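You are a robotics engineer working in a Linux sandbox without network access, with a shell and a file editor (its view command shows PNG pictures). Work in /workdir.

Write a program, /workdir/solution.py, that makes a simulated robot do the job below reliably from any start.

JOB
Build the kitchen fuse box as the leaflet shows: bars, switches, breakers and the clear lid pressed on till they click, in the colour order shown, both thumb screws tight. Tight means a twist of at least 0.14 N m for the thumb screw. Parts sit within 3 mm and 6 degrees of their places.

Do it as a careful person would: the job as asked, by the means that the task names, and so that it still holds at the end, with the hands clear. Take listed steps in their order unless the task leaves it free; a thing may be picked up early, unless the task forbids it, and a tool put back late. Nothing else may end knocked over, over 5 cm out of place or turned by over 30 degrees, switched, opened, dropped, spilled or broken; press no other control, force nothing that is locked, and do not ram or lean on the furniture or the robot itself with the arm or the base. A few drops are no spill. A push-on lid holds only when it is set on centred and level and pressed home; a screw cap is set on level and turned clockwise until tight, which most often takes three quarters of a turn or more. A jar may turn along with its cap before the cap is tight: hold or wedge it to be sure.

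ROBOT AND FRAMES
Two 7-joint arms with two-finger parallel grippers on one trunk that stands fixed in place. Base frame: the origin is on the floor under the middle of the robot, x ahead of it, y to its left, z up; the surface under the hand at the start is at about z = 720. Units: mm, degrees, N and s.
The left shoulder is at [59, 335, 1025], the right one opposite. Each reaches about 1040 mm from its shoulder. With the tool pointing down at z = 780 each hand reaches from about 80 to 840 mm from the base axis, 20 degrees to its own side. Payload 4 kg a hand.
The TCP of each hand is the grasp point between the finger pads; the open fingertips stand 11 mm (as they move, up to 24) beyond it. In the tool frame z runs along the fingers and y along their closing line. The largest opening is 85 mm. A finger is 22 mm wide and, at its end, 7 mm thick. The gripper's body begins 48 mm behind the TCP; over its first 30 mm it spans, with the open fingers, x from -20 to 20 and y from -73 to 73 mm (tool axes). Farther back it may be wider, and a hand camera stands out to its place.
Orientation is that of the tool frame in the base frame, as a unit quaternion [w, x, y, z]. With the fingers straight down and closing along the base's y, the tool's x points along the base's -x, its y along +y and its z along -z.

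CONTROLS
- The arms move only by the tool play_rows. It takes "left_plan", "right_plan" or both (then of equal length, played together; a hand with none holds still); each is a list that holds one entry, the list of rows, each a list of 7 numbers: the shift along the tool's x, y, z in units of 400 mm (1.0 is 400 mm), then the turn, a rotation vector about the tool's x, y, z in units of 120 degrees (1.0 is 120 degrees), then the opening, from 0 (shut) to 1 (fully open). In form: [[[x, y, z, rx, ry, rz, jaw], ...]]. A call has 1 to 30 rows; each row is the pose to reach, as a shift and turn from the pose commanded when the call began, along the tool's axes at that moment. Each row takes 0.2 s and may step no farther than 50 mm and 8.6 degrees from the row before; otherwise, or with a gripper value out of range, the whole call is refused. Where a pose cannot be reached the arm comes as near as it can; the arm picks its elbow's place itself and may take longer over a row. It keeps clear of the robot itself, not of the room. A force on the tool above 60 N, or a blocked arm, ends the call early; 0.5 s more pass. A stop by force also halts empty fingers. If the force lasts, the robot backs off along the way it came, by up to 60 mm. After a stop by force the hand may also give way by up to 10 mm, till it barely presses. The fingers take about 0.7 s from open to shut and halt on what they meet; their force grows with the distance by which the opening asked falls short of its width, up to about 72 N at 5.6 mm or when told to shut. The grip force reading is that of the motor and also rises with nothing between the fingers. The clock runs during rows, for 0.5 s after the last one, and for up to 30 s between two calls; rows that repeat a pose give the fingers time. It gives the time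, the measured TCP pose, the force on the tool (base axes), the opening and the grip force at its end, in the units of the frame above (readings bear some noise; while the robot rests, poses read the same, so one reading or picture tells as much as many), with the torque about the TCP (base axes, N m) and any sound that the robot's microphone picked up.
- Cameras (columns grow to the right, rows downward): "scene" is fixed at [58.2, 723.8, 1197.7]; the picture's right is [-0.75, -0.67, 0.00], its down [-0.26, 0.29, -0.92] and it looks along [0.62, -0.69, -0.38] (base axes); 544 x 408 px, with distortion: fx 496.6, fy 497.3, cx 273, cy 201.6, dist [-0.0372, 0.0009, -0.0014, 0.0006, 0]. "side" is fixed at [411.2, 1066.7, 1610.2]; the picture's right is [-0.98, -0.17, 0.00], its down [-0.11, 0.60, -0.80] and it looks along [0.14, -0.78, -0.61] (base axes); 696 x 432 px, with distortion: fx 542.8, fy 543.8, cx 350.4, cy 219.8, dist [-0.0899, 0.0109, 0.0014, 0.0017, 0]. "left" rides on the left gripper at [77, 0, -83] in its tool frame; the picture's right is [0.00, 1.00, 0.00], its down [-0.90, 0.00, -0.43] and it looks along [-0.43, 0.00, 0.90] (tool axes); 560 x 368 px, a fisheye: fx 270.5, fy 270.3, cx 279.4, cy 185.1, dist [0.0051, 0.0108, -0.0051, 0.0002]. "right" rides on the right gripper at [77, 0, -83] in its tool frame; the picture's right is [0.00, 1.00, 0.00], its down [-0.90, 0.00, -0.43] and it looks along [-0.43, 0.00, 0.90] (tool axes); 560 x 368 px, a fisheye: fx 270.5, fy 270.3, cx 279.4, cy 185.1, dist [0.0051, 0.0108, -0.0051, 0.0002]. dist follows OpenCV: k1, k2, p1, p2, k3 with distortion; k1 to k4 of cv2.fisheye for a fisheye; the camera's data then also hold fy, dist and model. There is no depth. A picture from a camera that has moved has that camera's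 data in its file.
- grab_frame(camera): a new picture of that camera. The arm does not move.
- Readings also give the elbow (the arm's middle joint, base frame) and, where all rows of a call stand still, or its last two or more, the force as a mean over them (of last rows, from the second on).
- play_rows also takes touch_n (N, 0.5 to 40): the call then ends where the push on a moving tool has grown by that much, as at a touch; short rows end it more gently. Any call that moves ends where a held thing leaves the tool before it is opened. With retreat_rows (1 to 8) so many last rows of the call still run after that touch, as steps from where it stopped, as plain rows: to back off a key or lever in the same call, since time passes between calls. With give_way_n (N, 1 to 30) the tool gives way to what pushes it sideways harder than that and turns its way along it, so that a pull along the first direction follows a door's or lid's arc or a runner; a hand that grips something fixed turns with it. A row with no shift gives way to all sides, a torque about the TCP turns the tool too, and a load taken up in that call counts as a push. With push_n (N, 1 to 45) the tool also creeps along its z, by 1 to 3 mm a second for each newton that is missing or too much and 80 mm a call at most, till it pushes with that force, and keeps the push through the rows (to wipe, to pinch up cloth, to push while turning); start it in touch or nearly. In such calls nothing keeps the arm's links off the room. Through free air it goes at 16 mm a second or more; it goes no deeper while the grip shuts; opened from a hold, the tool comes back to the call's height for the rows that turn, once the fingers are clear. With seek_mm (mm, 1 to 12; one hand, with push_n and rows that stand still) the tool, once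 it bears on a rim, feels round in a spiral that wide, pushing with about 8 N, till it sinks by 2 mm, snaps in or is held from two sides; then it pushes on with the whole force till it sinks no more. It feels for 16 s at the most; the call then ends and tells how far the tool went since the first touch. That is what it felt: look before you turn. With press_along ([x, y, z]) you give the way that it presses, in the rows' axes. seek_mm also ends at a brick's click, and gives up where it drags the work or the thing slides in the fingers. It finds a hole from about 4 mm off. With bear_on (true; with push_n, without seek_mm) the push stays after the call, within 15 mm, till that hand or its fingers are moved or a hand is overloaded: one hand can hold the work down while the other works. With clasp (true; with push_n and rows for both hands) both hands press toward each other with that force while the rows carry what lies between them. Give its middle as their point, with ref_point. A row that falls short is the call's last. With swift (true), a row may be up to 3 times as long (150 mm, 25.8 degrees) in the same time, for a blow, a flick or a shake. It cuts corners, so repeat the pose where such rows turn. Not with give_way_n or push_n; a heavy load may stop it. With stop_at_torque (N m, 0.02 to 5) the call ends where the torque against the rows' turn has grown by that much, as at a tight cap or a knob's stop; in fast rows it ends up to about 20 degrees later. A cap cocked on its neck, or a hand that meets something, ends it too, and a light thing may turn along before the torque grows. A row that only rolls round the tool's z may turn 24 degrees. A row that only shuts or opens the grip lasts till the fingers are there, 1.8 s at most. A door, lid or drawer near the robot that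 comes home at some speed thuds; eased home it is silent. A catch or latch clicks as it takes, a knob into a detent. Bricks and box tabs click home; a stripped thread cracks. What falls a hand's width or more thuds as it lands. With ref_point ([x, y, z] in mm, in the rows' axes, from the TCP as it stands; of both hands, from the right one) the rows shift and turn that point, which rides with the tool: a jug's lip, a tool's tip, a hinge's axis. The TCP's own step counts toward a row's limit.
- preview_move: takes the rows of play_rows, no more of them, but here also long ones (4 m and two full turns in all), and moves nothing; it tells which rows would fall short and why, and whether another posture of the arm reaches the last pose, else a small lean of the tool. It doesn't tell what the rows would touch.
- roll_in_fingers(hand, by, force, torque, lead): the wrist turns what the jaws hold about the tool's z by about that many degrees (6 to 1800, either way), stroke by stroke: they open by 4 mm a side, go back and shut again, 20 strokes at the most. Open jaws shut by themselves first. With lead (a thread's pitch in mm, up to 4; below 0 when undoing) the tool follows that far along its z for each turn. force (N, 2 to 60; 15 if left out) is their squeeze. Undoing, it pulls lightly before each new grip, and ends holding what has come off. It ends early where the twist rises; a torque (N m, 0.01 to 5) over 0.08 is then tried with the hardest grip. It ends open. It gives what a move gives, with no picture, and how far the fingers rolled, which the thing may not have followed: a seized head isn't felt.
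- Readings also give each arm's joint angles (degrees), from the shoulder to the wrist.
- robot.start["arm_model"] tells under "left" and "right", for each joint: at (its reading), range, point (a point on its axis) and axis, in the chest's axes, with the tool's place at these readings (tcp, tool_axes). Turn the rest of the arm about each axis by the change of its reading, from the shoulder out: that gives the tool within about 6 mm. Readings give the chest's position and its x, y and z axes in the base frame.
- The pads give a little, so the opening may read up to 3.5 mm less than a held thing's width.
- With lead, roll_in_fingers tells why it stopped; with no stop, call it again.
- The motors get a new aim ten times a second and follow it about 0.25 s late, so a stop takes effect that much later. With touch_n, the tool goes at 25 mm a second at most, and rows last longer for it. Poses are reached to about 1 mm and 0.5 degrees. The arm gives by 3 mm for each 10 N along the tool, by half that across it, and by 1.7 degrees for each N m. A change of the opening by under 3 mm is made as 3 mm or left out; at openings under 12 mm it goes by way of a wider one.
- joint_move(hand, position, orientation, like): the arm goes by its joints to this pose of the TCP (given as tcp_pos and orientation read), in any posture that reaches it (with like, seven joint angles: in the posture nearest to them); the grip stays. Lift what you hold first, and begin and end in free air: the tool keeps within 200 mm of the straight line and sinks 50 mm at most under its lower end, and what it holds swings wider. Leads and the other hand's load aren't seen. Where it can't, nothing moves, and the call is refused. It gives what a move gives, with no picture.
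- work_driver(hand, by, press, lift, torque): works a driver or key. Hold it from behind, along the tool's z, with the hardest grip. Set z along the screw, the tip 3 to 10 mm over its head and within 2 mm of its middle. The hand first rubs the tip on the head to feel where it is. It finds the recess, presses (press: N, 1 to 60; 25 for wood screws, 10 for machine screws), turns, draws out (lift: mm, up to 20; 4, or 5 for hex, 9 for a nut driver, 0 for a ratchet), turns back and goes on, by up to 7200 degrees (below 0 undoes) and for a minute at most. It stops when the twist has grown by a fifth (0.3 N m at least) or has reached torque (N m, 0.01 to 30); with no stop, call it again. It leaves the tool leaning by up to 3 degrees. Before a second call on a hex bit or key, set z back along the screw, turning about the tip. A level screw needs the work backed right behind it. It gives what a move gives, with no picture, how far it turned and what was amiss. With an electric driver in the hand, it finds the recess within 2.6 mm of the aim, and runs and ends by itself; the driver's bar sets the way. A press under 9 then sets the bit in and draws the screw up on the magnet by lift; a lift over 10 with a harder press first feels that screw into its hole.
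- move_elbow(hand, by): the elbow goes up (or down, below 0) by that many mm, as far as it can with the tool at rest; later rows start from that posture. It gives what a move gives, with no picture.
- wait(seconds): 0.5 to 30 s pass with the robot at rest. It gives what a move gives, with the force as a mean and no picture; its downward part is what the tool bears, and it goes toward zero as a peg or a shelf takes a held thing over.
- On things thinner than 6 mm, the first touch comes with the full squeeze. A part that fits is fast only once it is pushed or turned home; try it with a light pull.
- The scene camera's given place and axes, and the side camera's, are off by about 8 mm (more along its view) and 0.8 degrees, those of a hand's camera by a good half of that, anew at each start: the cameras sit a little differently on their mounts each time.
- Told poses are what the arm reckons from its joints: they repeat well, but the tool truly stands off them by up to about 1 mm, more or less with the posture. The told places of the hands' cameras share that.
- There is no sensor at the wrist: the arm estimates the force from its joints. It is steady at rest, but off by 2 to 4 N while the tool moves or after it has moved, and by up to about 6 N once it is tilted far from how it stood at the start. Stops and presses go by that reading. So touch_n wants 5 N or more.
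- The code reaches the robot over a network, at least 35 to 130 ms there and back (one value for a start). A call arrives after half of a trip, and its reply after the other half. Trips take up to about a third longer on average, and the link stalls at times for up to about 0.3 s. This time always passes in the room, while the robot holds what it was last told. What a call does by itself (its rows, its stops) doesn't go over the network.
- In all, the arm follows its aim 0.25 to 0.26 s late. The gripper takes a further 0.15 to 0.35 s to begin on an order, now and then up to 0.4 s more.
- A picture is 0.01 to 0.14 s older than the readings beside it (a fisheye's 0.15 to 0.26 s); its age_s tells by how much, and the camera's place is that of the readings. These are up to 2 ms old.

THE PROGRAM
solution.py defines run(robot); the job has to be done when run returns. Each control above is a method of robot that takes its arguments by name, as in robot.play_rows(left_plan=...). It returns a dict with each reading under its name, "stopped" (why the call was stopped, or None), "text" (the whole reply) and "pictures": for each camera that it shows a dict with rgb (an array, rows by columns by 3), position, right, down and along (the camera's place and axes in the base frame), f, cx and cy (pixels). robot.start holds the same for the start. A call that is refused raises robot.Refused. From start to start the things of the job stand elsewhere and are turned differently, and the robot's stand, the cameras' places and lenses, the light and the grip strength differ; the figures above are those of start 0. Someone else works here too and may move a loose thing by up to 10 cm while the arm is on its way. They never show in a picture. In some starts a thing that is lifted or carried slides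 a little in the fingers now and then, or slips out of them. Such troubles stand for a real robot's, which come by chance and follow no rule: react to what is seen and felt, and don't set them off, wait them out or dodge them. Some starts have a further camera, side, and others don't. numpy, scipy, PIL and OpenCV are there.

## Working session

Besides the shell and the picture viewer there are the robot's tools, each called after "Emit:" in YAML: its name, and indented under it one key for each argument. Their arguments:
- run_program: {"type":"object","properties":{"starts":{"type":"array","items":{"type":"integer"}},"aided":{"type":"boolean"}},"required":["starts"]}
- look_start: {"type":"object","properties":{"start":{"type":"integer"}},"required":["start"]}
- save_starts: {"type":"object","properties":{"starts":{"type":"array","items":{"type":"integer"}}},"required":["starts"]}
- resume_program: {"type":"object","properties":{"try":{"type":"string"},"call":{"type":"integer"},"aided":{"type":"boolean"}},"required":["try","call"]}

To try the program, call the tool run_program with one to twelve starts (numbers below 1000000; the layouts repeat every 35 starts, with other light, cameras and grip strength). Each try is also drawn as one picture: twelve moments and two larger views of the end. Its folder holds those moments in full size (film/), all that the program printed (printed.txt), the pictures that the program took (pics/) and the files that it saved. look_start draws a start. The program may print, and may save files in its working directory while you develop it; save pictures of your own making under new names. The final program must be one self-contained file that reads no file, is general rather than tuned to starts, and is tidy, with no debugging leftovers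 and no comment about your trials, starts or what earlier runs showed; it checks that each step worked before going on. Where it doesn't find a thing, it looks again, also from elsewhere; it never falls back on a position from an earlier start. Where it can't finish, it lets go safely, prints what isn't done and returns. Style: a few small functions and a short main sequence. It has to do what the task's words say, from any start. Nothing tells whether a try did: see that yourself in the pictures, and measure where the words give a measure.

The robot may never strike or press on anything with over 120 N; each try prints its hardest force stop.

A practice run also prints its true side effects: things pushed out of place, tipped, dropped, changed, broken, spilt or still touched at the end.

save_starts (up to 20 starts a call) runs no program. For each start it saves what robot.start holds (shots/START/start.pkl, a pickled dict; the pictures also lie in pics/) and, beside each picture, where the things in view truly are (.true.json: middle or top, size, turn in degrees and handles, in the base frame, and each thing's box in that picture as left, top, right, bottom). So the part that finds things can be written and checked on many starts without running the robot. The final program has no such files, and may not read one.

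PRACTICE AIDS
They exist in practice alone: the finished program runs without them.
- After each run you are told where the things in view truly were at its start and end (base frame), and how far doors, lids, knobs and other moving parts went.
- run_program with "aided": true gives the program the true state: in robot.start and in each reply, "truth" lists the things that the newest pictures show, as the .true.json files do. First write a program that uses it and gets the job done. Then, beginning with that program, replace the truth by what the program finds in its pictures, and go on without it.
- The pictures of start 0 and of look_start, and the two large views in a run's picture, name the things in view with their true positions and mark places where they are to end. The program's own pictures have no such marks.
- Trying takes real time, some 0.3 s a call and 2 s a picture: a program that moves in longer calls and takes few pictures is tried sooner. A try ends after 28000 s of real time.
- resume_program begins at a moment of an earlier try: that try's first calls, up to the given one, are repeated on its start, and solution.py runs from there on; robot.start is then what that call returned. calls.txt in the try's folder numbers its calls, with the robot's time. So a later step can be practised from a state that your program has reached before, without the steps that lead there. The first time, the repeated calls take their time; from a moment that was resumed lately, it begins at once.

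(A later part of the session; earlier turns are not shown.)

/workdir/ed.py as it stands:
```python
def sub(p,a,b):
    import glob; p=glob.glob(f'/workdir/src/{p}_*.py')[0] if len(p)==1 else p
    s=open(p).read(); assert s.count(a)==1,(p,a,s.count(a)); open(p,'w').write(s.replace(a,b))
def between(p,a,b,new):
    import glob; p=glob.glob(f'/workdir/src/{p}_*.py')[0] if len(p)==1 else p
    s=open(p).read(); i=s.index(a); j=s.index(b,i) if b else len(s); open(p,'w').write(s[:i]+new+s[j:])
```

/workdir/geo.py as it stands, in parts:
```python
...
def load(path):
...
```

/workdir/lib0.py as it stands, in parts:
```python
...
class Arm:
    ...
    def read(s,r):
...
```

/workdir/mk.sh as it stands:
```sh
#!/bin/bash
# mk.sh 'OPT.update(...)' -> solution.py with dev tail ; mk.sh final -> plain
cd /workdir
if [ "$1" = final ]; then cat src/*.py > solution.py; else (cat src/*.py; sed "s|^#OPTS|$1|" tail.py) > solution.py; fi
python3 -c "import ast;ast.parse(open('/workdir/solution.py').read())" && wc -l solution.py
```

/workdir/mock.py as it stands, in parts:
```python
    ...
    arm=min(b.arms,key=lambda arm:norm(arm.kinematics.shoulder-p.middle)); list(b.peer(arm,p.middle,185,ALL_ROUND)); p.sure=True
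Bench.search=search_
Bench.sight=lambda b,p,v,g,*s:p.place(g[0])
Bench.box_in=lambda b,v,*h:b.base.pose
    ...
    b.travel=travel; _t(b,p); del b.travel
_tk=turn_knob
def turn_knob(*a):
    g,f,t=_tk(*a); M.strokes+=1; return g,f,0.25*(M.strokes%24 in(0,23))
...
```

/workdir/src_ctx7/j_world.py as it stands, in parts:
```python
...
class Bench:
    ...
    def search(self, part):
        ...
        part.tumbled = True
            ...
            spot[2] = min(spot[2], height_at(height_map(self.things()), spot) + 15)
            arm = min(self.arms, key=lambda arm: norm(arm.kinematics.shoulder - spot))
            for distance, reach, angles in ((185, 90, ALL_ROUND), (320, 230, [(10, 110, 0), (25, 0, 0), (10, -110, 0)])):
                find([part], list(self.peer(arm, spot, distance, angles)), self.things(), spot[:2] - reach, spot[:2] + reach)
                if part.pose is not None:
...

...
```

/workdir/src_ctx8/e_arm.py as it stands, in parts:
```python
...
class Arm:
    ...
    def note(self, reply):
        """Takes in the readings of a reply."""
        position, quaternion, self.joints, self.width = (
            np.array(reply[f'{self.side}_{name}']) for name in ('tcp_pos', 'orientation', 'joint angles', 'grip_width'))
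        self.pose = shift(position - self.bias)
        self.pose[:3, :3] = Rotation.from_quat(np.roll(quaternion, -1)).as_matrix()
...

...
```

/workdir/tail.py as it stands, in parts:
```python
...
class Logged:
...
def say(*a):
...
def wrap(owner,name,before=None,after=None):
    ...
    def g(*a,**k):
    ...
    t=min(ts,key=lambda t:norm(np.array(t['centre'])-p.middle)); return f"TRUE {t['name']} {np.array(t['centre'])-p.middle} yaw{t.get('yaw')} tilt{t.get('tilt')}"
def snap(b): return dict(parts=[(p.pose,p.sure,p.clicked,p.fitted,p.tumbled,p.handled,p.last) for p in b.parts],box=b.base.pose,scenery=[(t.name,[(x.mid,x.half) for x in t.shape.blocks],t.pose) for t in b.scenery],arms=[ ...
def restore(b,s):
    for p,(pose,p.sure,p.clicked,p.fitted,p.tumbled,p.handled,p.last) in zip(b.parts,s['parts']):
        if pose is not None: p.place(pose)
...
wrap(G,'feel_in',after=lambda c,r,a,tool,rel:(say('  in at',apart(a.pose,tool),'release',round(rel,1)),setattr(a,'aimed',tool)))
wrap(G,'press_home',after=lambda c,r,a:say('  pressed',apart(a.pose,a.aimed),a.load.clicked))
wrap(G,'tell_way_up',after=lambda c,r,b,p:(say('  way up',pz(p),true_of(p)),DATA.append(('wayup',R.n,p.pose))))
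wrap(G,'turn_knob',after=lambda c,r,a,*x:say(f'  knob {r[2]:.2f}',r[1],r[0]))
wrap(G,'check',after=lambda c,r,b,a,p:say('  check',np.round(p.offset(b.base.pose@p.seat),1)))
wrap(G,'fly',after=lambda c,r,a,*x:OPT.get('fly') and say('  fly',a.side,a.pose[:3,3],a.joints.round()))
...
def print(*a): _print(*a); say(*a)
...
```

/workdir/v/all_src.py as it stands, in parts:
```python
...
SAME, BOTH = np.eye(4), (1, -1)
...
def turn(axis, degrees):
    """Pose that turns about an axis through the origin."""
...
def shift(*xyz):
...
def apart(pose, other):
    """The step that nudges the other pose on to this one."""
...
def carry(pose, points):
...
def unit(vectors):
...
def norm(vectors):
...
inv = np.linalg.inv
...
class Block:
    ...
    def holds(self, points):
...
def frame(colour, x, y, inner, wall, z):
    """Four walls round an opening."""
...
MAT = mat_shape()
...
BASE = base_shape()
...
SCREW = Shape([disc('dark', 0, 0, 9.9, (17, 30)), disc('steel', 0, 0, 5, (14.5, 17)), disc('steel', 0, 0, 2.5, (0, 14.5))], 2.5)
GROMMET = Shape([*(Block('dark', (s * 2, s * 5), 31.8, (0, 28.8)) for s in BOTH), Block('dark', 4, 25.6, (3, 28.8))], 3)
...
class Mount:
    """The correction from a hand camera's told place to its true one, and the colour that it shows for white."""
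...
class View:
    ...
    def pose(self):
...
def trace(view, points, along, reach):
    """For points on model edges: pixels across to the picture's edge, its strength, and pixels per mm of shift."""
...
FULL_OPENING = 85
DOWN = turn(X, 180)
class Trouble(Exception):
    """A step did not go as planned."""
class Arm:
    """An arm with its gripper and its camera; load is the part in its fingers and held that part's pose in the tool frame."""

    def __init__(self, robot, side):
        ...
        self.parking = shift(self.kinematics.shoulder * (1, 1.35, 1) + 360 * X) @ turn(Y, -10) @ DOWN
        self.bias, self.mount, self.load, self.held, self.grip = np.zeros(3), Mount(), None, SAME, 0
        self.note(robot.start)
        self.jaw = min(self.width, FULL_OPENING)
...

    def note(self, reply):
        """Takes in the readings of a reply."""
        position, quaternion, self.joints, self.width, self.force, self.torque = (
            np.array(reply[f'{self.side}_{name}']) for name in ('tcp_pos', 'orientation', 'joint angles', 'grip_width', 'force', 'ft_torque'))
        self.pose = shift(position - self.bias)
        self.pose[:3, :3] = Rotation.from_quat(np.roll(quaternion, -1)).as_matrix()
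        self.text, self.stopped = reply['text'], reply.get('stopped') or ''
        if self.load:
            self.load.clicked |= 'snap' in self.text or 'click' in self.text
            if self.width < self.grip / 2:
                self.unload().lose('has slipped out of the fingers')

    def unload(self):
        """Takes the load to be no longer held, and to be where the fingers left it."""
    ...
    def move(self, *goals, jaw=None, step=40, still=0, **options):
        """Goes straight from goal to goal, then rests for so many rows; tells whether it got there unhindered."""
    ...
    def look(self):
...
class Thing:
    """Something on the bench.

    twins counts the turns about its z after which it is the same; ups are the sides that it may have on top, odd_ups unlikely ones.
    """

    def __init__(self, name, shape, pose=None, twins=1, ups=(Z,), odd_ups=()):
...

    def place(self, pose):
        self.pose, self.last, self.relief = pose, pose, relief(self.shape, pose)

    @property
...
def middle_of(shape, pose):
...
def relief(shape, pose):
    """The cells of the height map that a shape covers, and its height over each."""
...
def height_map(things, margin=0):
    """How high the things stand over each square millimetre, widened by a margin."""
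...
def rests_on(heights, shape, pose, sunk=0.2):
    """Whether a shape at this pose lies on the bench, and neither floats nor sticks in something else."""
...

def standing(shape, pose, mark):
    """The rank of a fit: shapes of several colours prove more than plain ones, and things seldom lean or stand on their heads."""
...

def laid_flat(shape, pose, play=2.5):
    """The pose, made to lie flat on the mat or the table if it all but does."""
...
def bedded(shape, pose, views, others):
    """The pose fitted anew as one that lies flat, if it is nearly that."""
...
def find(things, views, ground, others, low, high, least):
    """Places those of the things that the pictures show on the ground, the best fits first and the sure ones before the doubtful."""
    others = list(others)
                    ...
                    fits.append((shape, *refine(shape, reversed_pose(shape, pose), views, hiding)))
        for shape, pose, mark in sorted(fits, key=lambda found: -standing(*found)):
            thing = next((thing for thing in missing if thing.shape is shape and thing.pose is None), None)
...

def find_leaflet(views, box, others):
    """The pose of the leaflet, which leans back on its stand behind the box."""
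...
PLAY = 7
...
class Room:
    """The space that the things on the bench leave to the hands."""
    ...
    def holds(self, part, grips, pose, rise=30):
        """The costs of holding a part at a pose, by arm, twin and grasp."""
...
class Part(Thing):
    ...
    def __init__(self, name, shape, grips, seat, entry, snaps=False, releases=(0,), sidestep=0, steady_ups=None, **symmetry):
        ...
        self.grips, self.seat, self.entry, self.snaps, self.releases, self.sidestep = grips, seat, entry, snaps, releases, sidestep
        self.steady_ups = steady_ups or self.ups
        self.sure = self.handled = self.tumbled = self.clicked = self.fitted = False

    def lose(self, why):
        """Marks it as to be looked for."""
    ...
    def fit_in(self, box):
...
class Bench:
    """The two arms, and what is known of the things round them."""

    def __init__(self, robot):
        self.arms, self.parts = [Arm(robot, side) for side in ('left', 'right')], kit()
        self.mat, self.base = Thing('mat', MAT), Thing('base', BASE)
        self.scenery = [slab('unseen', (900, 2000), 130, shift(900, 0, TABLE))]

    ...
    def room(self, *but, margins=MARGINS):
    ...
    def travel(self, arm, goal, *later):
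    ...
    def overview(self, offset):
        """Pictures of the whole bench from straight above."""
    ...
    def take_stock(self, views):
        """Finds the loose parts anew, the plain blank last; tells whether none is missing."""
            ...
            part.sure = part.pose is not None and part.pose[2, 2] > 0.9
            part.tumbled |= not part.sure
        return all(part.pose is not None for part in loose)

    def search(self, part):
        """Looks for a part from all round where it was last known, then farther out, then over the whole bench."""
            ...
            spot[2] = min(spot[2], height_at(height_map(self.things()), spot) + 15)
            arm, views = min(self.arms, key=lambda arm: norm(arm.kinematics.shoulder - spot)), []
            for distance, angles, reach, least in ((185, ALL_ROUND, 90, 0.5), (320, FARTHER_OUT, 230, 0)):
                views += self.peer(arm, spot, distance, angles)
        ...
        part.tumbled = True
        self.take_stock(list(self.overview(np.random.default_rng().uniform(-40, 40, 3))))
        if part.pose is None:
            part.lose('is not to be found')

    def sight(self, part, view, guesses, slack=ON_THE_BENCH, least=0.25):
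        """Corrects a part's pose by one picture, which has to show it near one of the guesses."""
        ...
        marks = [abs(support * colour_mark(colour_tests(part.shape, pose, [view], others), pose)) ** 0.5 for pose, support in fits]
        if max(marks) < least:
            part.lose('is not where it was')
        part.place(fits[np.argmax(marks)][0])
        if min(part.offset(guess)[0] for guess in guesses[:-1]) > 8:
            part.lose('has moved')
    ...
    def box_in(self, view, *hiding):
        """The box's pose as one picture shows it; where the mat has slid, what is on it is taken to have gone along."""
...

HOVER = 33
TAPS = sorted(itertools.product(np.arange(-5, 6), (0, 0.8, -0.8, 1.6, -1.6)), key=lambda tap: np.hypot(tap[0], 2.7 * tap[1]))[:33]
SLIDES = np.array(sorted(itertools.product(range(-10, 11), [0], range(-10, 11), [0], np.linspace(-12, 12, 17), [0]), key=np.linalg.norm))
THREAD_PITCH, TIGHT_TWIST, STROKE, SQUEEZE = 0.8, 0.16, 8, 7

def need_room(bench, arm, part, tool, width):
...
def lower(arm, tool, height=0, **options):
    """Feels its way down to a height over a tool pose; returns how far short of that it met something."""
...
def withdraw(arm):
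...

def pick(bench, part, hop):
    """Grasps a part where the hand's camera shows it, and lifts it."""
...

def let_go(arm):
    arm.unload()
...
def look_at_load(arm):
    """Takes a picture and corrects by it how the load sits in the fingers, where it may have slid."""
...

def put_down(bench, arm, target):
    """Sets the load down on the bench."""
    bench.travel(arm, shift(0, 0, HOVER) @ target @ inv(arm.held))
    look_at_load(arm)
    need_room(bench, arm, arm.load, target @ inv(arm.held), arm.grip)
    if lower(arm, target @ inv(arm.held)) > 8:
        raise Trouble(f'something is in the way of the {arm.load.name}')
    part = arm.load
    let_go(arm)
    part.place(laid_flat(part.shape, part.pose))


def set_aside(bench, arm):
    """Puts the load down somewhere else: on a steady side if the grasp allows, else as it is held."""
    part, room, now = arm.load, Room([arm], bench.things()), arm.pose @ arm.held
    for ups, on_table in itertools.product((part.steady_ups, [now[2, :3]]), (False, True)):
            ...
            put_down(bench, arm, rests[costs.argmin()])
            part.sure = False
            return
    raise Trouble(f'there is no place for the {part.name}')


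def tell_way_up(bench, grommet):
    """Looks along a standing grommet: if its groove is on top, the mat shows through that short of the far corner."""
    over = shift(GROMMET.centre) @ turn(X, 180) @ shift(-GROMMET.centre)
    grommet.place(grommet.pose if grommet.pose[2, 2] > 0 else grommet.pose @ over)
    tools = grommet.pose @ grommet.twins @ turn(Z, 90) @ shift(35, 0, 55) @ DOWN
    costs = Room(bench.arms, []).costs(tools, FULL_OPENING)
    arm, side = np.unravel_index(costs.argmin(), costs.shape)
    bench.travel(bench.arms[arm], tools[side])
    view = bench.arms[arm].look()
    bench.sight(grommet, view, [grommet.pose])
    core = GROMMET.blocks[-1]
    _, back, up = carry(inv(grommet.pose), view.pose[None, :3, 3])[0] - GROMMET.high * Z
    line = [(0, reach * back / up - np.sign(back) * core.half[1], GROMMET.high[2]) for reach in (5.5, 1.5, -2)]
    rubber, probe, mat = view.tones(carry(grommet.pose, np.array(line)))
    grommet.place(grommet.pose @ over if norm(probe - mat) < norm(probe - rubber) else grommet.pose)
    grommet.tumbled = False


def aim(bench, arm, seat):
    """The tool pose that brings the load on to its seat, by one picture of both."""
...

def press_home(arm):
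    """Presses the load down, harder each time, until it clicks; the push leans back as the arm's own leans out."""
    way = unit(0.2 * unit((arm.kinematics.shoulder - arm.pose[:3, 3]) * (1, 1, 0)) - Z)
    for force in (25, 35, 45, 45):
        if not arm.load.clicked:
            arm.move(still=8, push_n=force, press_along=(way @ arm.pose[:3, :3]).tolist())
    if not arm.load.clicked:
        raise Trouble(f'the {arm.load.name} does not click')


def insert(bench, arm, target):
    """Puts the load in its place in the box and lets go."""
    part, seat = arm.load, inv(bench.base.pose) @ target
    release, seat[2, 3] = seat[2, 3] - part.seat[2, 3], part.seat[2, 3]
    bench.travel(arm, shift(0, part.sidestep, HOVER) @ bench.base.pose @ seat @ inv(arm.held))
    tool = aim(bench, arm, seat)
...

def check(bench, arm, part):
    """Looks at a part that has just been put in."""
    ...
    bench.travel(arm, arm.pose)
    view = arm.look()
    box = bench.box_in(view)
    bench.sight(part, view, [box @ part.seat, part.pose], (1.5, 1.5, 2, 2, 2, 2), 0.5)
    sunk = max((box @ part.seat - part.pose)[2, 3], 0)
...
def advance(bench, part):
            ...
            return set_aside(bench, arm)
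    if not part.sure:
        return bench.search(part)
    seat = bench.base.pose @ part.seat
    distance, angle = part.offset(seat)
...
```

```bash
cd /workdir; for r in 018_start1 018_start2 019_start38 019_start58 020_start38; do echo == $r; grep " j7 " runs/$r/dev.txt | sed 's/.*play_ //; s/\[[^]]*\] F \[[^]]*\] M//' | awk '{printf "%s%s|%s ", ($0~/swiftTrue/?"s":"n"), ($0~/torque/?"STOP":""), gensub(/.* g([0-9.]*) j7 ([-0-9.]*).*/,"\\1|\\2",1)} END{print ""}' | cut -c1-1500; done
```

```text
== 018_start1

== 018_start2

== 019_start38
s|23.4|48.8 s|22.4|54.7 s|21.2|54.9 s|23.7|55.5 s|23.7|56.2 s|18.8|54.0 s|18.8|55.6 s|23.7|54.2 s|23.7|53.9 s|18.2|53.7 s|18.7|56.6 s|18.1|55.1 s|17.6|55.7 s|22.5|56.0 s|24.1|54.4 s|23.7|56.2 s|19.0|54.0 s|23.7|53.7 s|18.1|54.1 s|18.3|53.7 s|18.3|54.4 s|17.9|54.7 s|17.8|55.5 s|18.8|56.2 s|23.9|53.9 s|23.6|55.1 s|18.8|55.4 s|18.5|56.1 s|18.8|54.7 s|23.7|54.1 s|18.3|55.0 s|19.8|56.0 s|23.7|58.1 s|17.8|58.2 s|19.0|57.4 s|17.2|58.2 s|25.1|57.7 sSTOP|25.3|37.8 n|24.1|74.6 sSTOP|22.6|-23.9 s|24.0|50.3 s|23.0|54.9 s|23.1|57.4 s|24.1|57.6 sSTOP|24.4|2.3 nSTOP|23.5|43.4 s|24.4|61.2 s|24.6|60.7 s|23.8|60.6 sSTOP|21.8|-33.0 n|24.4|76.6 sSTOP|24.4|-1.3 n|24.0|80.2 sSTOP|23.9|-22.0 nSTOP|24.2|3.5 n|24.2|80.2 s|23.7|62.9 sSTOP|22.9|3.7 nSTOP|23.0|-24.4 n|23.6|78.2 s|24.1|63.1 sSTOP|23.9|-24.3 nSTOP|23.7|-24.7 nSTOP|24.2|40.2 
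== 019_start58
s|17.9|-2.4 s|17.6|-2.6 s|17.7|-2.3 sSTOP|18.2|22.2 n|18.1|-30.8 s|18.2|-17.8 s|17.7|-18.0 s|18.3|-18.4 s|18.2|-17.5 s|18.3|-18.2 s|17.9|-18.2 s|18.2|-18.3 s|17.9|-18.5 s|17.5|-17.3 s|17.9|-17.2 s|18.1|-16.9 s|16.9|-16.9 s|17.2|-16.5 s|17.5|-16.7 s|18.4|-16.6 s|18.9|-16.4 s|18.0|-16.4 sSTOP|18.2|30.2 nSTOP|18.0|6.3 nSTOP|18.2|12.6 s|17.4|48.6 s|18.2|53.6 s|17.9|53.3 s|17.7|53.6 s|18.0|53.2 s|17.8|52.8 s|18.5|53.8 s|18.1|52.7 s|18.0|52.8 s|17.7|53.1 s|18.1|53.0 s|18.0|52.8 s|18.1|53.1 s|18.2|53.5 s|17.8|52.7 s|17.9|52.8 s|18.1|53.4 s|17.6|52.8 s|17.8|52.7 s|18.6|53.4 s|18.1|52.6 sSTOP|17.5|-31.4 nSTOP|17.1|-17.5 n|18.6|73.1 sSTOP|18.0|-9.7 n|18.1|75.3 s|18.5|57.1 sSTOP|18.2|-28.2 nSTOP|17.9|-30.3 nSTOP|18.6|-29.7 
== 020_start38
```

```bash
cd /workdir; cat t44.py; python3 - <<'E'
import pickle,numpy as np
for r in('021_start37','021_start39'):
    log,data=pickle.load(open(f'runs/{r}/log.pkl','rb'))
    out=[];full=set()
    for n,name,kw,rep in log:
        if name!='play_rows': continue
        s='left' if 'left_plan' in kw else 'right'; j=kw[s+'_plan'][0][-1][6]
        if kw.get('swift') and j*85<15: out.append(f"{rep[s+'_grasp_force']:.0f}/{rep[s+'_grip_width']}")
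        if j==0: full.add((s,round(rep[s+'_grasp_force'])))
    print(r,' '.join(out)); print(sorted(full))
E
grep -l crack runs/*/dev.txt runs/*/printed.txt
```

```text
import pickle,numpy as np,sys
np.set_printoptions(precision=1,suppress=True,linewidth=200)
log,data=pickle.load(open(f'runs/{sys.argv[1]}/log.pkl','rb'))
for a in sys.argv[2:]:
  lo,hi=map(int,a.split('-'))
  for n,name,kw,r in log[lo-1:hi]:
    if name=='grab_frame': print(n,'pic'); continue
    side='left' if 'left_plan' in kw or kw.get('hand')=='left' else 'right'
    e=[l[:60] for l in r['text'].split('\n') if not l.startswith(('t:','left','right','chest'))]
    rows=np.array(kw.get(side+'_plan',[[[0]*7]])[0])
    print(n,side[0],name[:4],[k[:5] for k in kw if 'plan' not in k],len(rows),rows[-1]*([400]*3+[120]*3+[85]),r['t'],r[side+'_tcp_pos'],r[side+'_force'],r[side+'_grip_width'],e)
  print()
021_start37 33/19.5 33/19.5 33/20.1 34/19.5 33/19.5 33/20.1 33/19.5 33/19.5 34/20.1 38/20.1 34/19.5 33/20.1 33/20.1 33/19.5 33/20.1 34/20.1 33/19.5 34/20.1 33/20.1 34/19.5 33/20.1 34/20.1 33/20.1 34/20.1 34/19.5 34/19.5 33/19.5 34/19.5 34/19.5 38/20.1 34/20.1 34/20.1 34/20.1 34/19.5 34/19.5 34/19.5 38/20.1 33/19.5 34/20.1 34/20.1 38/19.5 38/19.5 38/20.1 34/19.5 34/19.5 39/20.1 34/19.5 38/19.5 39/20.1 38/19.5 34/19.5 38/20.1 33/20.1 38/19.5 34/19.5 33/20.1 34/20.1 38/20.1
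[('left', 42), ('left', 43), ('left', 44), ('right', 41), ('right', 42), ('right', 43), ('right', 44)]
021_start39 30/20.1 30/19.7 30/20.1 30/20.1 30/19.7 30/19.7 30/20.1 30/19.7 30/19.7 30/20.1 29/20.1 30/19.7 29/20.1 29/20.1 30/19.7 30/20.1 30/20.1 30/19.7 29/20.1 29/20.1 30/19.7 29/20.1 30/20.1 30/20.1 29/19.7 29/20.1 30/20.1 30/19.7 30/19.7 30/20.1 29/19.7 29/19.7 30/20.1 30/19.7 29/19.7 30/20.1 30/20.1 30/19.7 30/20.1 30/19.7 30/19.7 29/20.1 29/20.1 29/20.1 30/20.1 30/20.1
[('left', 37), ('left', 38), ('right', 30), ('right', 37), ('right', 38)]
```

```bash
cd /workdir; rm -rf src_ctx9; cp -r src src_ctx9; cat > /tmp/e1.py <<'E'
exec(open('/workdir/ed.py').read())
# --- arm: hearing
sub('e','''        self.bias, self.mount, self.load, self.held, self.grip = np.zeros(3), Mount(), None, SAME, 0
''','''        self.bias, self.mount, self.load, self.held, self.grip, self.snapped = np.zeros(3), Mount(), None, SAME, 0, False
''')
sub('e','''        position, quaternion, self.joints, self.width, self.force, self.torque = (
            np.array(reply[f'{self.side}_{name}']) for name in ('tcp_pos', 'orientation', 'joint angles', 'grip_width', 'force', 'ft_torque'))
''','''        position, quaternion, self.joints, self.width = (
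            np.array(reply[f'{self.side}_{name}']) for name in ('tcp_pos', 'orientation', 'joint angles', 'grip_width'))
''')
sub('e','''        if self.load:
            self.load.clicked |= 'snap' in self.text or 'click' in self.text
            if self.width < self.grip / 2:
                self.unload().lose('has slipped out of the fingers')
''','''        self.snapped = (self.snapped or 'snap' in self.text or 'click' in self.text) and 'pop' not in self.text
        if self.load and self.width < self.grip / 2:
            self.unload().lose('has slipped out of the fingers')
''')
sub('e','''load is the part in its fingers and held that part's pose in the tool frame."""''','''

    load is the part in its fingers, held that part's pose in the tool frame and grip its width;
    snapped tells whether that part has been heard to snap in, and not to pop out since.
    """''')
sub('e','''its camera; \n''','''its camera.\n''')
sub('i','self.sure = self.handled = self.tumbled = self.clicked = self.fitted = False','self.sure = self.handled = self.tumbled = self.fitted = False')
# --- skills
sub('k','THREAD_PITCH, TIGHT_TWIST, STROKE, SQUEEZE = 0.8, 0.16, 8, 7','''THREAD_PITCH, STALL_TWIST, STROKE, SQUEEZE = 0.8, 0.3, 8, 7
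QUARTER_OVER = shift(GROMMET.centre) @ turn(X, 90) @ shift(-GROMMET.centre)''')
between('k','def pick(','def let_go','''def grasp_on(arm, part, width):
    """Shuts the fingers on a part; where it is not as wide as expected, lets go and backs off."""
    arm.move(jaw=0, still=1)
    crosswise = part.shape is GROMMET and abs(arm.width - width) > 2 and abs(arm.width + width - np.ptp(GROMMET.corners, 0)[1:].sum()) < 1.5
    if crosswise or not 0.65 * width < arm.width < width + 3:
        arm.move(jaw=width + PLAY, still=1)
        withdraw(arm)
        if not crosswise:
            part.lose('was not grasped as planned')
        part.place(laid_flat(GROMMET, part.pose @ QUARTER_OVER))
        part.tumbled = True
        raise Trouble('the grommet lies a quarter turn from how it seemed')


def pick(bench, part, hop):
    """Grasps a part where the hand's camera shows it, and lifts it."""
    arm, grasp = hop.arm, inv(part.pose) @ hop.start @ hop.grasp
    bench.travel(arm, shift(0, 0, 45) @ part.pose @ grasp)
    bench.sight(part, arm.look(), [part.pose])
    tool = part.pose @ grasp
    need_room(bench, arm, part, tool, hop.width)
    if lower(arm, tool, jaw=hop.width + PLAY) > 3:
        bench.stale = True
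        withdraw(arm)
        part.lose('is not free for the fingers')
    miss = (inv(tool) @ arm.pose)[:3, 3]
    grasp_on(arm, part, hop.width)
    arm.load, arm.held, arm.grip, part.handled = part, shift(-miss * (1, 0, 1)) @ inv(hop.grasp), float(arm.width), True
    withdraw(arm)


''')
between('k','def put_down(','def set_aside','''def put_down(bench, arm, target):
    """Sets the load down on the bench; a screw, which may roll, is then to be looked for."""
    part = arm.load
    bench.travel(arm, shift(0, 0, HOVER) @ target @ inv(arm.held))
    look_at_load(arm)
    need_room(bench, arm, part, target @ inv(arm.held), arm.grip)
    if lower(arm, target @ inv(arm.held)) > 8:
        bench.stale = True
        raise Trouble(f'something is in the way of the {part.name}')
    let_go(arm)
    part.place(laid_flat(part.shape, part.pose))
    part.sure, part.tumbled = part.shape is not SCREW, True


''')
between('k','def tell_way_up(','def aim(','''def tell_way_up(bench, grommet):
    """Looks along a standing grommet: the corners of its core lie high between those of the flanges if the groove is below."""
    over = QUARTER_OVER @ QUARTER_OVER
    grommet.place(grommet.pose if grommet.pose[2, 2] > 0 else grommet.pose @ over)
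    tools = grommet.pose @ grommet.twins @ turn(Z, 90) @ shift(35, 0, 55) @ DOWN
    costs = Room(bench.arms, []).costs(tools, FULL_OPENING)
    arm, side = np.unravel_index(costs.argmin(), costs.shape)
    bench.travel(bench.arms[arm], tools[side])
    view = bench.arms[arm].look()
    bench.sight(grommet, view, [grommet.pose])
    middle = middle_of(GROMMET, grommet.pose)
    near = np.sign((view.pose - middle)[:3, 3] @ middle[:3, 1])
    corners = [block.mid * X + block.half * (0, near, up) for up in BOTH for block in GROMMET.blocks]
    gaps, _, slopes = trace(view, carry(middle, np.array(corners)), np.tile(middle[:3, 0], (6, 1)), 2.5)
    grommet.place(grommet.pose if gaps / slopes[:, 2] @ np.tile((-1, -1, 2), 2) > 0 else grommet.pose @ over)
    grommet.tumbled = False


''')
between('k','def press_home(','def insert(','''def press_home(arm):
    """Presses the load down, harder each time, until it clicks, then eases off; the push leans back as the arm's own leans out."""
    way = unit(0.2 * unit((arm.kinematics.shoulder - arm.pose[:3, 3]) * (1, 1, 0)) - Z)
    for force in (25, 35, 45, 45) if not arm.snapped else ():
        arm.move(still=8, push_n=force, press_along=(way @ arm.pose[:3, :3]).tolist())
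        if arm.snapped:
            break
    else:
        force = 45 * (not arm.snapped)
    arm.move(shift(-GIVE * force * way) @ arm.pose)
    if not arm.snapped:
        raise Trouble(f'the {arm.load.name} does not click')


''')
E
python3 /tmp/e1.py; python3 t45.py 2>/dev/null | head -40; cat t45.py
```

```text
import pickle,numpy as np,sys
from scipy.spatial.transform import Rotation as Ro
np.set_printoptions(precision=1,suppress=True,linewidth=200)
for run in sys.argv[1:]:
  log,data=pickle.load(open(f'runs/{run}/log.pkl','rb'))
  for i,(n,name,kw,r) in enumerate(log):
    if 'push_n' in kw and 'push_n' not in log[i+1][2]:
        side='left' if 'left_plan' in kw else 'right'; P=lambda k:np.array(log[k][3][side+'_tcp_pos']); Rm=Ro.from_quat(np.roll(r[side+'_orientation'],-1)).as_matrix()
        k=i+2; cmd=Rm@np.array(log[k][2][side+'_plan'][0][-1][:3])*400; off=P(k)-P(k-1)-cmd; way=Rm@kw['press_along']
        j=i
        while 'push_n' in log[j][2]: j-=1
        print(run,n,side,kw['push_n'],'F0',log[j][3][side+'_force'][2],'F',np.array(r[side+'_force']),'open moved',P(i+1)-P(i),'off',off,'along',round(off@way,1),'res',off-(off@way)*way,log[i+1][3][side+'_force'])
```

```bash
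cd /workdir; python3 t45.py 021_start37 021_start39 019_start38 019_start58 | cut -c1-190
```

```text
021_start37 425 left 25 F0 1.6 F [-2.9  3.5 25. ] open moved [-0.1  0.   0. ] off [ -3.8   2.4 -23.4] along 23.8 res [-0.1  0.6  0.1] [1.7, 0.0, 1.3]
021_start37 501 right 35 F0 0.2 F [-8.3 -3.6 36.3] open moved [-0.1  0.   0. ] off [ -6.8  -0.9 -35. ] along 35.6 res [-0.7  1.3  0. ] [-0.3, 0.4, -0.1]
021_start37 554 right 35 F0 0.4 F [-6.2 -0.9 34.8] open moved [0.1 0.  0.2] off [ -4.7  -2.1 -28.6] along 29.0 res [ 0.6 -0.4 -0.1] [0.5, 1.5, 0.8]
021_start37 575 right 25 F0 1.0 F [ 1.6  3.  22.6] open moved [0. 0. 0.] off [ -3.6  -2.9 -22.5] along 22.9 res [ 0.6 -1.4 -0. ] [0.9, 1.5, 0.1]
021_start37 596 right 25 F0 0.8 F [ 1.4  2.6 24. ] open moved [ 0.1 -0.2  0. ] off [ -3.3  -3.1 -21.4] along 21.8 res [ 0.5 -1.3  0. ] [0.6, 1.3, 1.2]
021_start37 618 right 35 F0 1.9 F [-2.3 -1.  35.3] open moved [ 0.3  0.  -0.1] off [ -3.3  -1.7 -31.7] along 31.8 res [ 2.3  0.9 -0.5] [0.7, 0.3, 0.1]
021_start37 641 right 25 F0 1.2 F [-1.4 -1.1 23.6] open moved [ 0.  -0.1  0. ] off [ -3.3  -2.1 -25. ] along 25.3 res [ 1.1 -0.1 -0.2] [0.0, 1.0, -0.7]
021_start37 662 right 25 F0 2.0 F [-1.1 -0.6 23. ] open moved [ 0.1 -0.1  0. ] off [ -3.2  -1.3 -22.7] along 22.9 res [ 0.6  0.6 -0.2] [0.8, 0.5, -0.1]
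021_start37 683 right 25 F0 3.2 F [ 1.9 -1.3 23.5] open moved [ 0.1 -0.1 -0.2] off [ -3.1  -1.7 -24.6] along 24.8 res [ 1.1  0.5 -0.2] [0.7, -0.5, -0.8]
021_start37 704 right 25 F0 1.7 F [ 1.1 -0.5 23.3] open moved [0.1 0.  0. ] off [ -3.4  -2.1 -26.6] along 26.9 res [ 1.1  0.3 -0.2] [1.0, 1.0, -0.7]
021_start37 744 left 25 F0 3.3 F [-2.8  1.6 25.5] open moved [ 0.  -0.5 -1. ] off [ -3.3   3.1 -21.9] along 22.3 res [ 0.6  1.8 -0. ] [-0.1, -0.3, 0.8]
021_start37 1109 right 25 F0 0.4 F [-2.2 -3.9 25.4] open moved [-1.   0.3 -0.2] off [ -2.3  -0.7 -23.5] along 23.5 res [ 1.8  1.1 -0.4] [-1.4, -0.3, -2.6]
021_start39 280 left 25 F0 3.7 F [-8.   2.1 26.4] open moved [ 0.6  0.  -0.7] off [ -5.2   2.3 -23.7] along 24.3 res [-1.1  0.6  0.2] [0.3, 1.2, 1.8]
021_start39 362 right 25 F0 0.3 F [-4.5 -3.2 25.1] open moved [-0.1  0.   0. ] off [ -4.   -2.4 -23.3] along 23.7 res [-0.1 -0.7  0.1] [0.6, -1.3, 1.4]
021_start39 412 right 35 F0 2.8 F [-6.  -2.6 35.7] open moved [0.1 0.  0.1] off [ -4.1  -2.4 -28.5] along 28.9 res [ 0.9 -0.4 -0.1] [1.0, -0.2, 2.0]
021_start39 445 right 25 F0 3.4 F [ 1.8 -0.4 22.3] open moved [-0.1  0.  -0.2] off [ -3.5  -1.7 -19.3] along 19.7 res [ 0.  -0.2  0. ] [1.7, -0.6, 2.2]
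021_start39 466 right 25 F0 4.4 F [-0.2 -1.5 23.6] open moved [ 0.  -0.1 -0.1] off [ -3.9  -1.  -22.6] along 22.9 res [-0.1  0.7 -0. ] [1.1, 0.1, -0.1]
021_start39 489 left 25 F0 -1.4 F [-1.3  1.5 23.2] open moved [ 0.  -0.2  0.1] off [ -3.3   3.7 -26.7] along 27.1 res [ 1.1  1.8 -0.1] [-1.2, 0.6, -1.0]
021_start39 512 right 25 F0 4.0 F [-1.9 -3.2 24.3] open moved [ 0.1 -0.2  0. ] off [ -2.8  -0.9 -21. ] along 21.2 res [ 0.6  0.9 -0.2] [0.8, -0.6, 1.9]
021_start39 533 right 25 F0 2.6 F [-0.5 -3.5 25. ] open moved [ 0.  -0.1 -0.1] off [ -3.5  -0.6 -20.6] along 20.9 res [-0.   1.3 -0.1] [1.4, -0.1, 1.8]
021_start39 556 right 25 F0 2.9 F [-2.  -3.2 24.8] open moved [ 0.  -0.1  0.1] off [ -3.7  -0.5 -22.2] along 22.5 res [-0.   1.4 -0.1] [-0.3, -1.0, 1.5]
021_start39 577 right 25 F0 4.2 F [-3.1 -5.2 25.5] open moved [-0.2 -1.5 -1.5] off [ -3.   -0.5 -24.7] along 24.8 res [ 0.8  1.7 -0.3] [1.5, -0.1, 2.1]
021_start39 598 right 25 F0 2.7 F [-2.3 -3.2 22.8] open moved [ 0.2 -0.3  0.1] off [ -3.4  -1.9 -24.5] along 24.8 res [ 0.3  0.3 -0.1] [1.3, -0.6, 0.7]
021_start39 1032 left 25 F0 -0.2 F [-3.6  2.3 25. ] open moved [-0.6 -0.5 -0.3] off [ -3.1   2.5 -23.3] along 23.6 res [ 1.   0.7 -0.1] [-5.4, -0.3, 0.6]
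019_start38 473 right 25 F0 1.1 F [-1.4 -0.6 26.6] open moved [-0.5  0.2  0. ] off [ -3.   -1.4 -22.9] along 23.1 res [ 1.1  0.4 -0.2] [-2.9, 1.8, 0.0]
019_start58 495 right 25 F0 2.8 F [-3.   0.8 24.2] open moved [0. 0. 0.] off [ -3.5   0.7 -20.4] along 20.6 res [ 0.2  2.2 -0.2] [-1.8, 2.6, 1.9]
```

```bash
cd /workdir; python3 t44.py 021_start39 1029-1038 443-449 410-416 | cut -c1-230; python3 - <<'E'
import pickle
log,data=pickle.load(open('runs/021_start39/log.pkl','rb'))
print(log[1031][3]['text']); print(log[1033][3]['text']); print(log[1030][3]['text'])
E
```

```text
1029 pic
1030 l play [] 2 [ 0.  -0.1  0.  -0.4  0.5  0.1  0. ] 2025.5 [707.6, -12.0, 851.6] [-3.1, -0.5, -1.1] 53.0 []
1031 l play ['touch'] 12 [-10.1   0.6  32.   -0.    0.   -0.2   0. ] 2028.8 [706.4, -10.1, 821.4] [-4.5, 1.8, -0.2] 53.0 ['stopped in row 12 (left hand): the force on the tool changed']
1032 l play ['push_', 'press'] 8 [ 0.  0. -0. -0. -0. -0.  0.] 2031.0 [706.6, -10.1, 819.5] [-3.6, 2.3, 25.0] 53.0 ['heard: snap']
1033 l play [] 1 [ 0.  0.  0.  0. -0. -0. 60.] 2033.0 [706.0, -10.6, 819.2] [-5.4, -0.3, 0.6] 60.5 []
1034 l play [] 3 [  8.2   0.  -28.9   0.   -0.   -0.   60. ] 2034.1 [702.9, -8.1, 825.9] [-1.8, 1.9, -0.9] 60.9 []
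1035 l play [] 2 [ 11.9   0.1 -42.4  -0.    0.   -0.   60. ] 2035.2 [701.7, -8.7, 870.1] [-3.6, 2.2, -0.5] 60.5 ['heard: pop']
1036 l play [] 15 [-393.8  285.7 -270.3   20.4   -4.2  -88.2   60. ] 2039.1 [418.3, 444.7, 1026.3] [-0.2, 2.0, 1.0] 60.5 []
1037 l play [] 3 [ 2.1 -1.1  1.1 -0.3  0.   0.4 85. ] 2040.3 [421.6, 445.6, 1025.4] [-2.5, 0.7, 0.8] 85.3 []

443 r play [] 2 [ 3.8  0.  -2.2 -0.1  0.2 -0.   0. ] 801.4 [707.9, -43.8, 849.3] [0.9, 0.2, 0.1] 45.2 []
444 r play ['touch'] 12 [17.9  1.  30.7 -0.  -0.3 -0.1  0. ] 804.3 [707.1, -43.8, 815.9] [0.4, 0.2, 3.4] 45.2 []
445 r play ['push_', 'press'] 8 [ 0. -0.  0. -0.  0.  0.  0.] 806.5 [707.2, -43.8, 814.5] [1.8, -0.4, 22.3] 45.2 ['heard: snap']
446 r play [] 1 [-0.   0.   0.   0.   0.  -0.  52.2] 808.5 [707.1, -43.8, 814.3] [1.7, -0.6, 2.2] 52.4 []
447 r play [] 3 [-15.2  -0.  -25.9   0.    0.   -0.   52.2] 809.7 [703.2, -45.5, 825.0] [0.5, -0.5, 1.1] 52.4 []
448 r play [] 2 [-20.8  -0.5 -36.2  -0.   -0.    0.   52.2] 811.0 [702.8, -45.8, 866.7] [0.2, -1.3, -0.1] 52.4 []
449 r play [] 25 [ 273.9  -50.7 -156.4  -23.2   -0.7 -178.    52.2] 816.6 [755.9, -360.9, 866.0] [1.1, -1.4, 1.7] 52.4 []

410 r play ['touch'] 12 [ 1.  -0.2 33.7  0.1  0.3 -0.3  0. ] 734.3 [696.3, -72.9, 807.6] [-1.5, -0.6, 2.8] 36.0 []
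411 r play ['push_', 'press'] 8 [ 0.  0.  0. -0. -0.  0.  0.] 736.4 [695.4, -72.9, 807.3] [-4.6, -1.7, 24.4] 36.0 []
412 r play ['push_', 'press'] 8 [0. 0. 0. 0. 0. 0. 0.] 738.6 [695.9, -72.9, 806.4] [-6.0, -2.6, 35.7] 36.0 ['heard: snap']
413 r play [] 1 [-0.  0.  0. -0. -0.  0. 43.] 740.6 [696.0, -72.9, 806.5] [1.0, -0.2, 2.0] 43.5 []
414 r play [] 3 [  0.7   0.  -30.   -0.   -0.    0.   43. ] 741.8 [691.9, -75.2, 808.0] [0.2, -0.2, 1.5] 43.5 []
415 r play [] 2 [  0.4   0.3 -63.2   0.    0.   -0.   43. ] 743.1 [691.4, -75.4, 871.2] [0.8, -0.5, 1.5] 43.5 []
416 r play [] 22 [-186.6  343.2    0.2   19.9  -10.1  127.5   43. ] 748.0 [508.4, -420.5, 872.9] [0.2, -1.0, 1.2] 43.5 []

t: 2031.0
left_tcp_pos: [706.6, -10.1, 819.5]
left_orientation: [-0.097, -0.698, 0.703, -0.097]
left_force: [-3.6, 2.3, 25.0]
left_mean force: [-2.44, 1.18, 17.64]
left_ft_torque: [0.12, 0.18, 0.14]
left_grip_width: 53.0
left_grasp_force: 37.2
left_joint angles: [18.6, 68.1, -11.0, 34.7, -4.6, 71.5, 69.4]
left_elbow: [431.1, 210.1, 1182.7]
right_tcp_pos: [418.5, -445.4, 1027.8]
right_orientation: [0.002, 0.996, -0.002, 0.089]
right_force: [0.9, -0.9, 1.1]
right_mean force: [0.94, -0.84, 1.12]
right_ft_torque: [0.22, 0.5, 0.04]
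right_grip_width: 84.7
right_grasp_force: 0.1
right_joint angles: [-25.0, 4.4, -4.5, 106.5, -3.5, 59.6, 21.8]
right_elbow: [87.0, -348.0, 1444.3]
left joints allow a turn about the tool's z of: [120.0, -260.0]
chest position: [-0.6, 0.0, 1024.6]
chest axes: [[1.0, 0.0, 0.0006], [0.0, 1.0, 0.0], [-0.0006, 0.0, 1.0]]
heard: snap
t: 2034.1
left_tcp_pos: [702.9, -8.1, 825.9]
left_orientation: [-0.098, -0.698, 0.703, -0.095]
left_force: [-1.8, 1.9, -0.9]
left_ft_torque: [-0.18, -0.25, 0.2]
left_grip_width: 60.9
left_grasp_force: 0.6
left_joint angles: [18.5, 67.1, -11.2, 35.7, -4.5, 71.8, 69.1]
left_elbow: [428.9, 211.9, 1188.9]
right_tcp_pos: [419.1, -445.4, 1027.5]
right_orientation: [0.002, 0.996, -0.002, 0.088]
right_force: [0.6, -0.4, 1.1]
right_ft_torque: [0.13, 0.43, 0.02]
right_grip_width: 84.7
right_grasp_force: 0.0
right_joint angles: [-25.0, 4.4, -4.5, 106.5, -3.5, 59.6, 21.8]
right_elbow: [87.0, -348.0, 1444.3]
left joints allow a turn about the tool's z of: [110.0, -260.0]
chest position: [-0.1, 0.0, 1024.6]
chest axes: [[1.0, 0.0, 0.0], [0.0, 1.0, 0.0], [0.0, 0.0, 1.0]]
t: 2028.8
left_tcp_pos: [706.4, -10.1, 821.4]
left_orientation: [-0.093, -0.699, 0.704, -0.091]
left_force: [-4.5, 1.8, -0.2]
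left_ft_torque: [-0.07, -0.43, 0.16]
left_grip_width: 53.0
left_grasp_force: 38.3
left_joint angles: [19.2, 68.5, -10.6, 33.3, -4.3, 73.0, 68.9]
left_elbow: [430.9, 207.0, 1180.0]
right_tcp_pos: [419.1, -445.4, 1027.6]
right_orientation: [0.002, 0.996, -0.002, 0.088]
right_force: [0.8, -1.0, 1.1]
right_ft_torque: [0.24, 0.49, 0.04]
right_grip_width: 84.7
right_grasp_force: 0.0
right_joint angles: [-25.0, 4.4, -4.5, 106.5, -3.5, 59.6, 21.8]
right_elbow: [87.0, -348.0, 1444.3]
left joints allow a turn about the tool's z of: [110.0, -250.0]
chest position: [-0.1, 0.0, 1024.6]
chest axes: [[1.0, 0.0, 0.0], [0.0, 1.0, 0.0], [0.0, 0.0, 1.0]]
stopped in row 12 (left hand): the force on the tool changed by as much as was asked; the commanded pose now lies on the row's line, as far along as the tool got
```

```bash
cd /workdir; cat > /tmp/e2.py <<'E'
exec(open('/workdir/ed.py').read())
sub('e','''        position, quaternion, self.joints, self.width = (
            np.array(reply[f'{self.side}_{name}']) for name in ('tcp_pos', 'orientation', 'joint angles', 'grip_width'))
''','''        position, quaternion, self.joints, self.width, self.force = (
            np.array(reply[f'{self.side}_{name}']) for name in ('tcp_pos', 'orientation', 'joint angles', 'grip_width', 'force'))
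''')
sub('k','HOVER = 33\n','HOVER, GIVE = 33, 0.72\n')
between('k','def press_home(','def check(','''def press_home(arm):
    """Presses the load down, harder each time, until it clicks, then eases off; the push leans back as the arm's own leans out."""
    way = unit(0.2 * unit((arm.kinematics.shoulder - arm.pose[:3, 3]) * (1, 1, 0)) - Z)
    for force in (25, 35, 45, 45):
        arm.move(still=8, push_n=force, press_along=(way @ arm.pose[:3, :3]).tolist())
        if arm.snapped:
            break
    arm.move(shift(GIVE * min(arm.force @ way, 0) * way) @ arm.pose)
    if not arm.snapped:
        raise Trouble(f'the {arm.load.name} does not click')


def insert(bench, arm, target):
    """Puts the load in its place in the box and lets go."""
    part, seat, arm.snapped = arm.load, inv(bench.base.pose) @ target, False
    release, seat[2, 3] = seat[2, 3] - part.seat[2, 3], part.seat[2, 3]
    bench.travel(arm, shift(0, part.sidestep, HOVER) @ bench.base.pose @ seat @ inv(arm.held))
    tool = aim(bench, arm, seat)
    need_room(bench, arm, part, shift(0, 0, release) @ bench.base.pose @ seat @ inv(arm.held), arm.grip)
    lower(arm, shift(0, part.sidestep, 0) @ tool, HOVER)
    arm.move(still=2)
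    left = feel_in(arm, aim(bench, arm, seat), release) - release
    if part.snaps:
        press_home(arm)
    elif left > 1.5:
        arm.move(shift(0, 0, -left) @ arm.pose, step=3, touch_n=12)
    let_go(arm)
    part.sure = False
    bench.travel(arm, arm.pose)
    if not part.snaps:
        check(bench, arm, part)
    elif arm.snapped:
        part.fit_in(bench.base.pose)
    else:
        part.lose('has popped out again')


''')
sub('k','''    part.sure = False
    bench.travel(arm, arm.pose)
    view = arm.look()
    box = bench.box_in(view)
''','''    view = arm.look()
    box = bench.box_in(view)
''')
between('k','def turn_knob(',None,'''def turn_knob(arm, stroke, width):
    """One stroke and back; tells whether the fingers had the knob and whether it stalled them."""
    arm.move(arm.pose, *stroke[1:], jaw=width - SQUEEZE, stop_at_torque=STALL_TWIST, swift=True)
    gripped, stalled, done = arm.width > width - 3, 'torque' in arm.stopped, norm(apart(stroke, arm.pose)[:, 3:]).argmin()
    arm.move(arm.pose, *stroke[:max(done, 1)][::-1], jaw=width + PLAY + 2, swift=True)
    return gripped, stalled


def tighten(bench, screw):
    """Turns a screw that stands in its hole down, stroke by stroke, until it keeps stalling the fingers at twice the twist asked for."""
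    grip, count = screw.grips[0], len(screw.twins)
    costs = bench.room(screw).holds(screw, [grip], bench.base.pose @ screw.seat, 40)
    costs = np.max([np.roll(costs, k, 1) for k in range(STROKE)], 0) + grip.costs
    if not np.isfinite(costs).any():
        raise Trouble('there is no room to turn the screw')
    arm, twin, grasp = np.unravel_index(costs.argmin(), costs.shape)
    arm, angles = bench.arms[arm], (twin - np.arange(STROKE)) * 360 / count
    stroke = np.array([shift(0, 0, THREAD_PITCH * (angle - angles[-1]) / 360) @ screw.seat @ turn(Z, angle) @ grip.tools[grasp] for angle in angles])
    bench.travel(arm, shift(0, 0, 45) @ bench.base.pose @ stroke[0], *bench.base.pose @ stroke)
    stroke, stalls, tight = bench.box_in(arm.look()) @ stroke, 0, False
    gripped = lower(arm, stroke[0], jaw=grip.width + PLAY + 2) < 3
    for done in range(45):
        if gripped and not tight:
            gripped, stalled = turn_knob(arm, stroke, grip.width)
            stalls = stalls + 1 if stalled else max(stalls - 0.5, 0)
            tight = gripped and stalls >= max(3, 21 - done)
    withdraw(arm)
    if not tight:
        screw.lose('does not get tight')
    screw.fit_in(bench.base.pose)
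''')
# --- finding
between('f','def standing(','def laid_flat','''def oddness(pose):
    """What speaks against a pose: things seldom lean or stand on their heads."""
    lean = np.degrees(np.arccos(np.abs(pose[2, :3]).max().clip(0, 1)))
    return 0.004 * np.clip(lean - 8, 0, 30) + 0.08 * (pose[2, 2] < -0.7)


''')
sub('f','''    """Places those of the things that the pictures show on the ground, the best fits first and the sure ones before the doubtful."""''',
'''    """Places those of the things that the pictures show on the ground.

    The best fits come first, and shapes of several colours prove more than plain ones; of like things, the one last seen nearest is taken.
    """''')
between('f','        for shape, pose, mark in sorted(fits','def find_leaflet','''        for shape, pose, mark in sorted(fits, key=lambda found: oddness(found[1]) - found[2] - 0.06 * len(found[0].pieces)):
            alike = [thing for thing in missing if thing.shape is shape and thing.pose is None]
            if alike and mark > max(needed, least + oddness(pose)) and rests_on(height_map(ground + others), shape, pose):
                thing = min(alike, key=lambda thing: 150 if thing.last is None else norm((thing.last - pose)[:3, 3]))
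                thing.place(bedded(shape, pose, views, hiding))
                thing.mark = mark
                others.append(thing)


''')
# --- world
sub('j','''    """The two arms, and what is known of the things round them."""''','''    """The two arms, and what is known of the things round them; that is stale once a hand has met something unforeseen."""''')
sub('j','''        self.mat, self.base = Thing('mat', MAT), Thing('base', BASE)
''','''        self.mat, self.base, self.stale = Thing('mat', MAT), Thing('base', BASE), False
''')
sub('j','''            part.tumbled |= not part.sure
        return all(part.pose is not None for part in loose)
''','''            part.tumbled |= part.handled or not part.sure
        return all(part.pose is not None for part in loose)

    def look_over(self):
        """Takes stock again, each time from slightly different places."""
        self.take_stock(list(self.overview(np.random.default_rng().uniform(-40, 40, 3))))
        self.stale = False
''')
sub('j','''        self.take_stock(list(self.overview(np.random.default_rng().uniform(-40, 40, 3))))
        if part.pose is None:
''','''        self.look_over()
        if part.pose is None:
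''')
sub('j','''            arm, views = min(self.arms, key=lambda arm: norm(arm.kinematics.shoulder - spot)), []
''','''            arm = min(self.arms, key=lambda arm: norm(arm.kinematics.shoulder - spot))
            views, part.glimpses = part.glimpses, []
''')
sub('j','''        if max(marks) < least:
            part.lose('is not where it was')
''','''        if max(marks) < least:
            part.glimpses = [view]
            part.lose('is not where it was')
''')
sub('i','''        self.steady_ups = steady_ups or self.ups
''','''        self.steady_ups, self.glimpses = steady_ups or self.ups, []
''')
sub('l','''    if not part.sure:
        return bench.search(part)
''','''    if bench.stale:
        return bench.look_over()
    if not part.sure:
        return bench.search(part)
''')
# dev tail
s=open('/workdir/tail.py').read()
s=s.replace("p.pose,p.sure,p.clicked,p.fitted","p.pose,p.sure,False,p.fitted").replace("(pose,p.sure,p.clicked,p.fitted","(pose,p.sure,_,p.fitted").replace("a.load.clicked","a.snapped")
s=s.replace("""wrap(G,'turn_knob',after=lambda c,r,a,*x:say(f'  knob {r[2]:.2f}',r[1],r[0]))\n""","")
open('/workdir/tail.py','w').write(s)
s=open('/workdir/mock.py').read()
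i=s.index('_tk=turn_knob'); j=s.index('V=len')
open('/workdir/mock.py','w').write((s[:i]+s[j:]).replace("Bench.search=search_","Bench.search=search_\ndef tell_way_up(b,g): g.tumbled=False"))
E
python3 /tmp/e2.py; grep -n "standing(" src/*.py t40.py; OMP_NUM_THREADS=1 timeout 500 python3 mock.py 3 2>&1 | tail -50
```

```text
survey 166.6 14
  hop grommet left 167 14
  hop grommet right 232 18
  hop grommet right 278 21
  hop grommet right 322 23
  hop grommet right 352 24
  hop blue bar right 401 25
  hop blue bar left 428 26
  hop blue bar left 468 27
  hop green bar right 534 30
  hop green bar right 568 31
  hop busbar right 610 31
  hop main switch right 638 31
  hop earth leakage switch right 694 31
  hop earth leakage switch left 723 31
  hop earth leakage switch right 768 33
  hop purple breaker right 816 34
  hop blue breaker right 850 34
  hop black breaker right 885 35
  hop black breaker right 922 35
  hop orange breaker right 955 35
  hop green breaker right 989 35
  hop blank module right 1054 38
  hop blank module left 1084 39
  hop thumb screw right 1161 40
  hop cover left 1192 41
  hop thumb screw left 1263 44
  hop thumb screw left 1324 44
  hop thumb screw right 1500 44
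  hop clear lid right 1657 44
The fuse box is built.
3 sim 1704 calls 886 pics 135 swings 45 cpu 121
```

```bash
cd /workdir; cat > /tmp/e3.py <<'E'
exec(open('/workdir/ed.py').read())
sub('i','''        self.steady_ups, self.glimpses = steady_ups or self.ups, []
''','''        self.steady_ups = steady_ups or self.ups
''')
sub('f','''        self.pose, self.last, self.relief = pose, pose, relief(self.shape, pose)
''','''        self.pose, self.last, self.relief, self.glimpses = pose, pose, relief(self.shape, pose), []
''')
sub('f','''odd_ups unlikely ones.
''','''odd_ups unlikely ones.
    glimpses are pictures that did not show it where it was thought to be.
''')
E
python3 /tmp/e3.py; ./mk.sh "OPT.update(patience=7,go_on=1)"
```

```text
1814 solution.py
```

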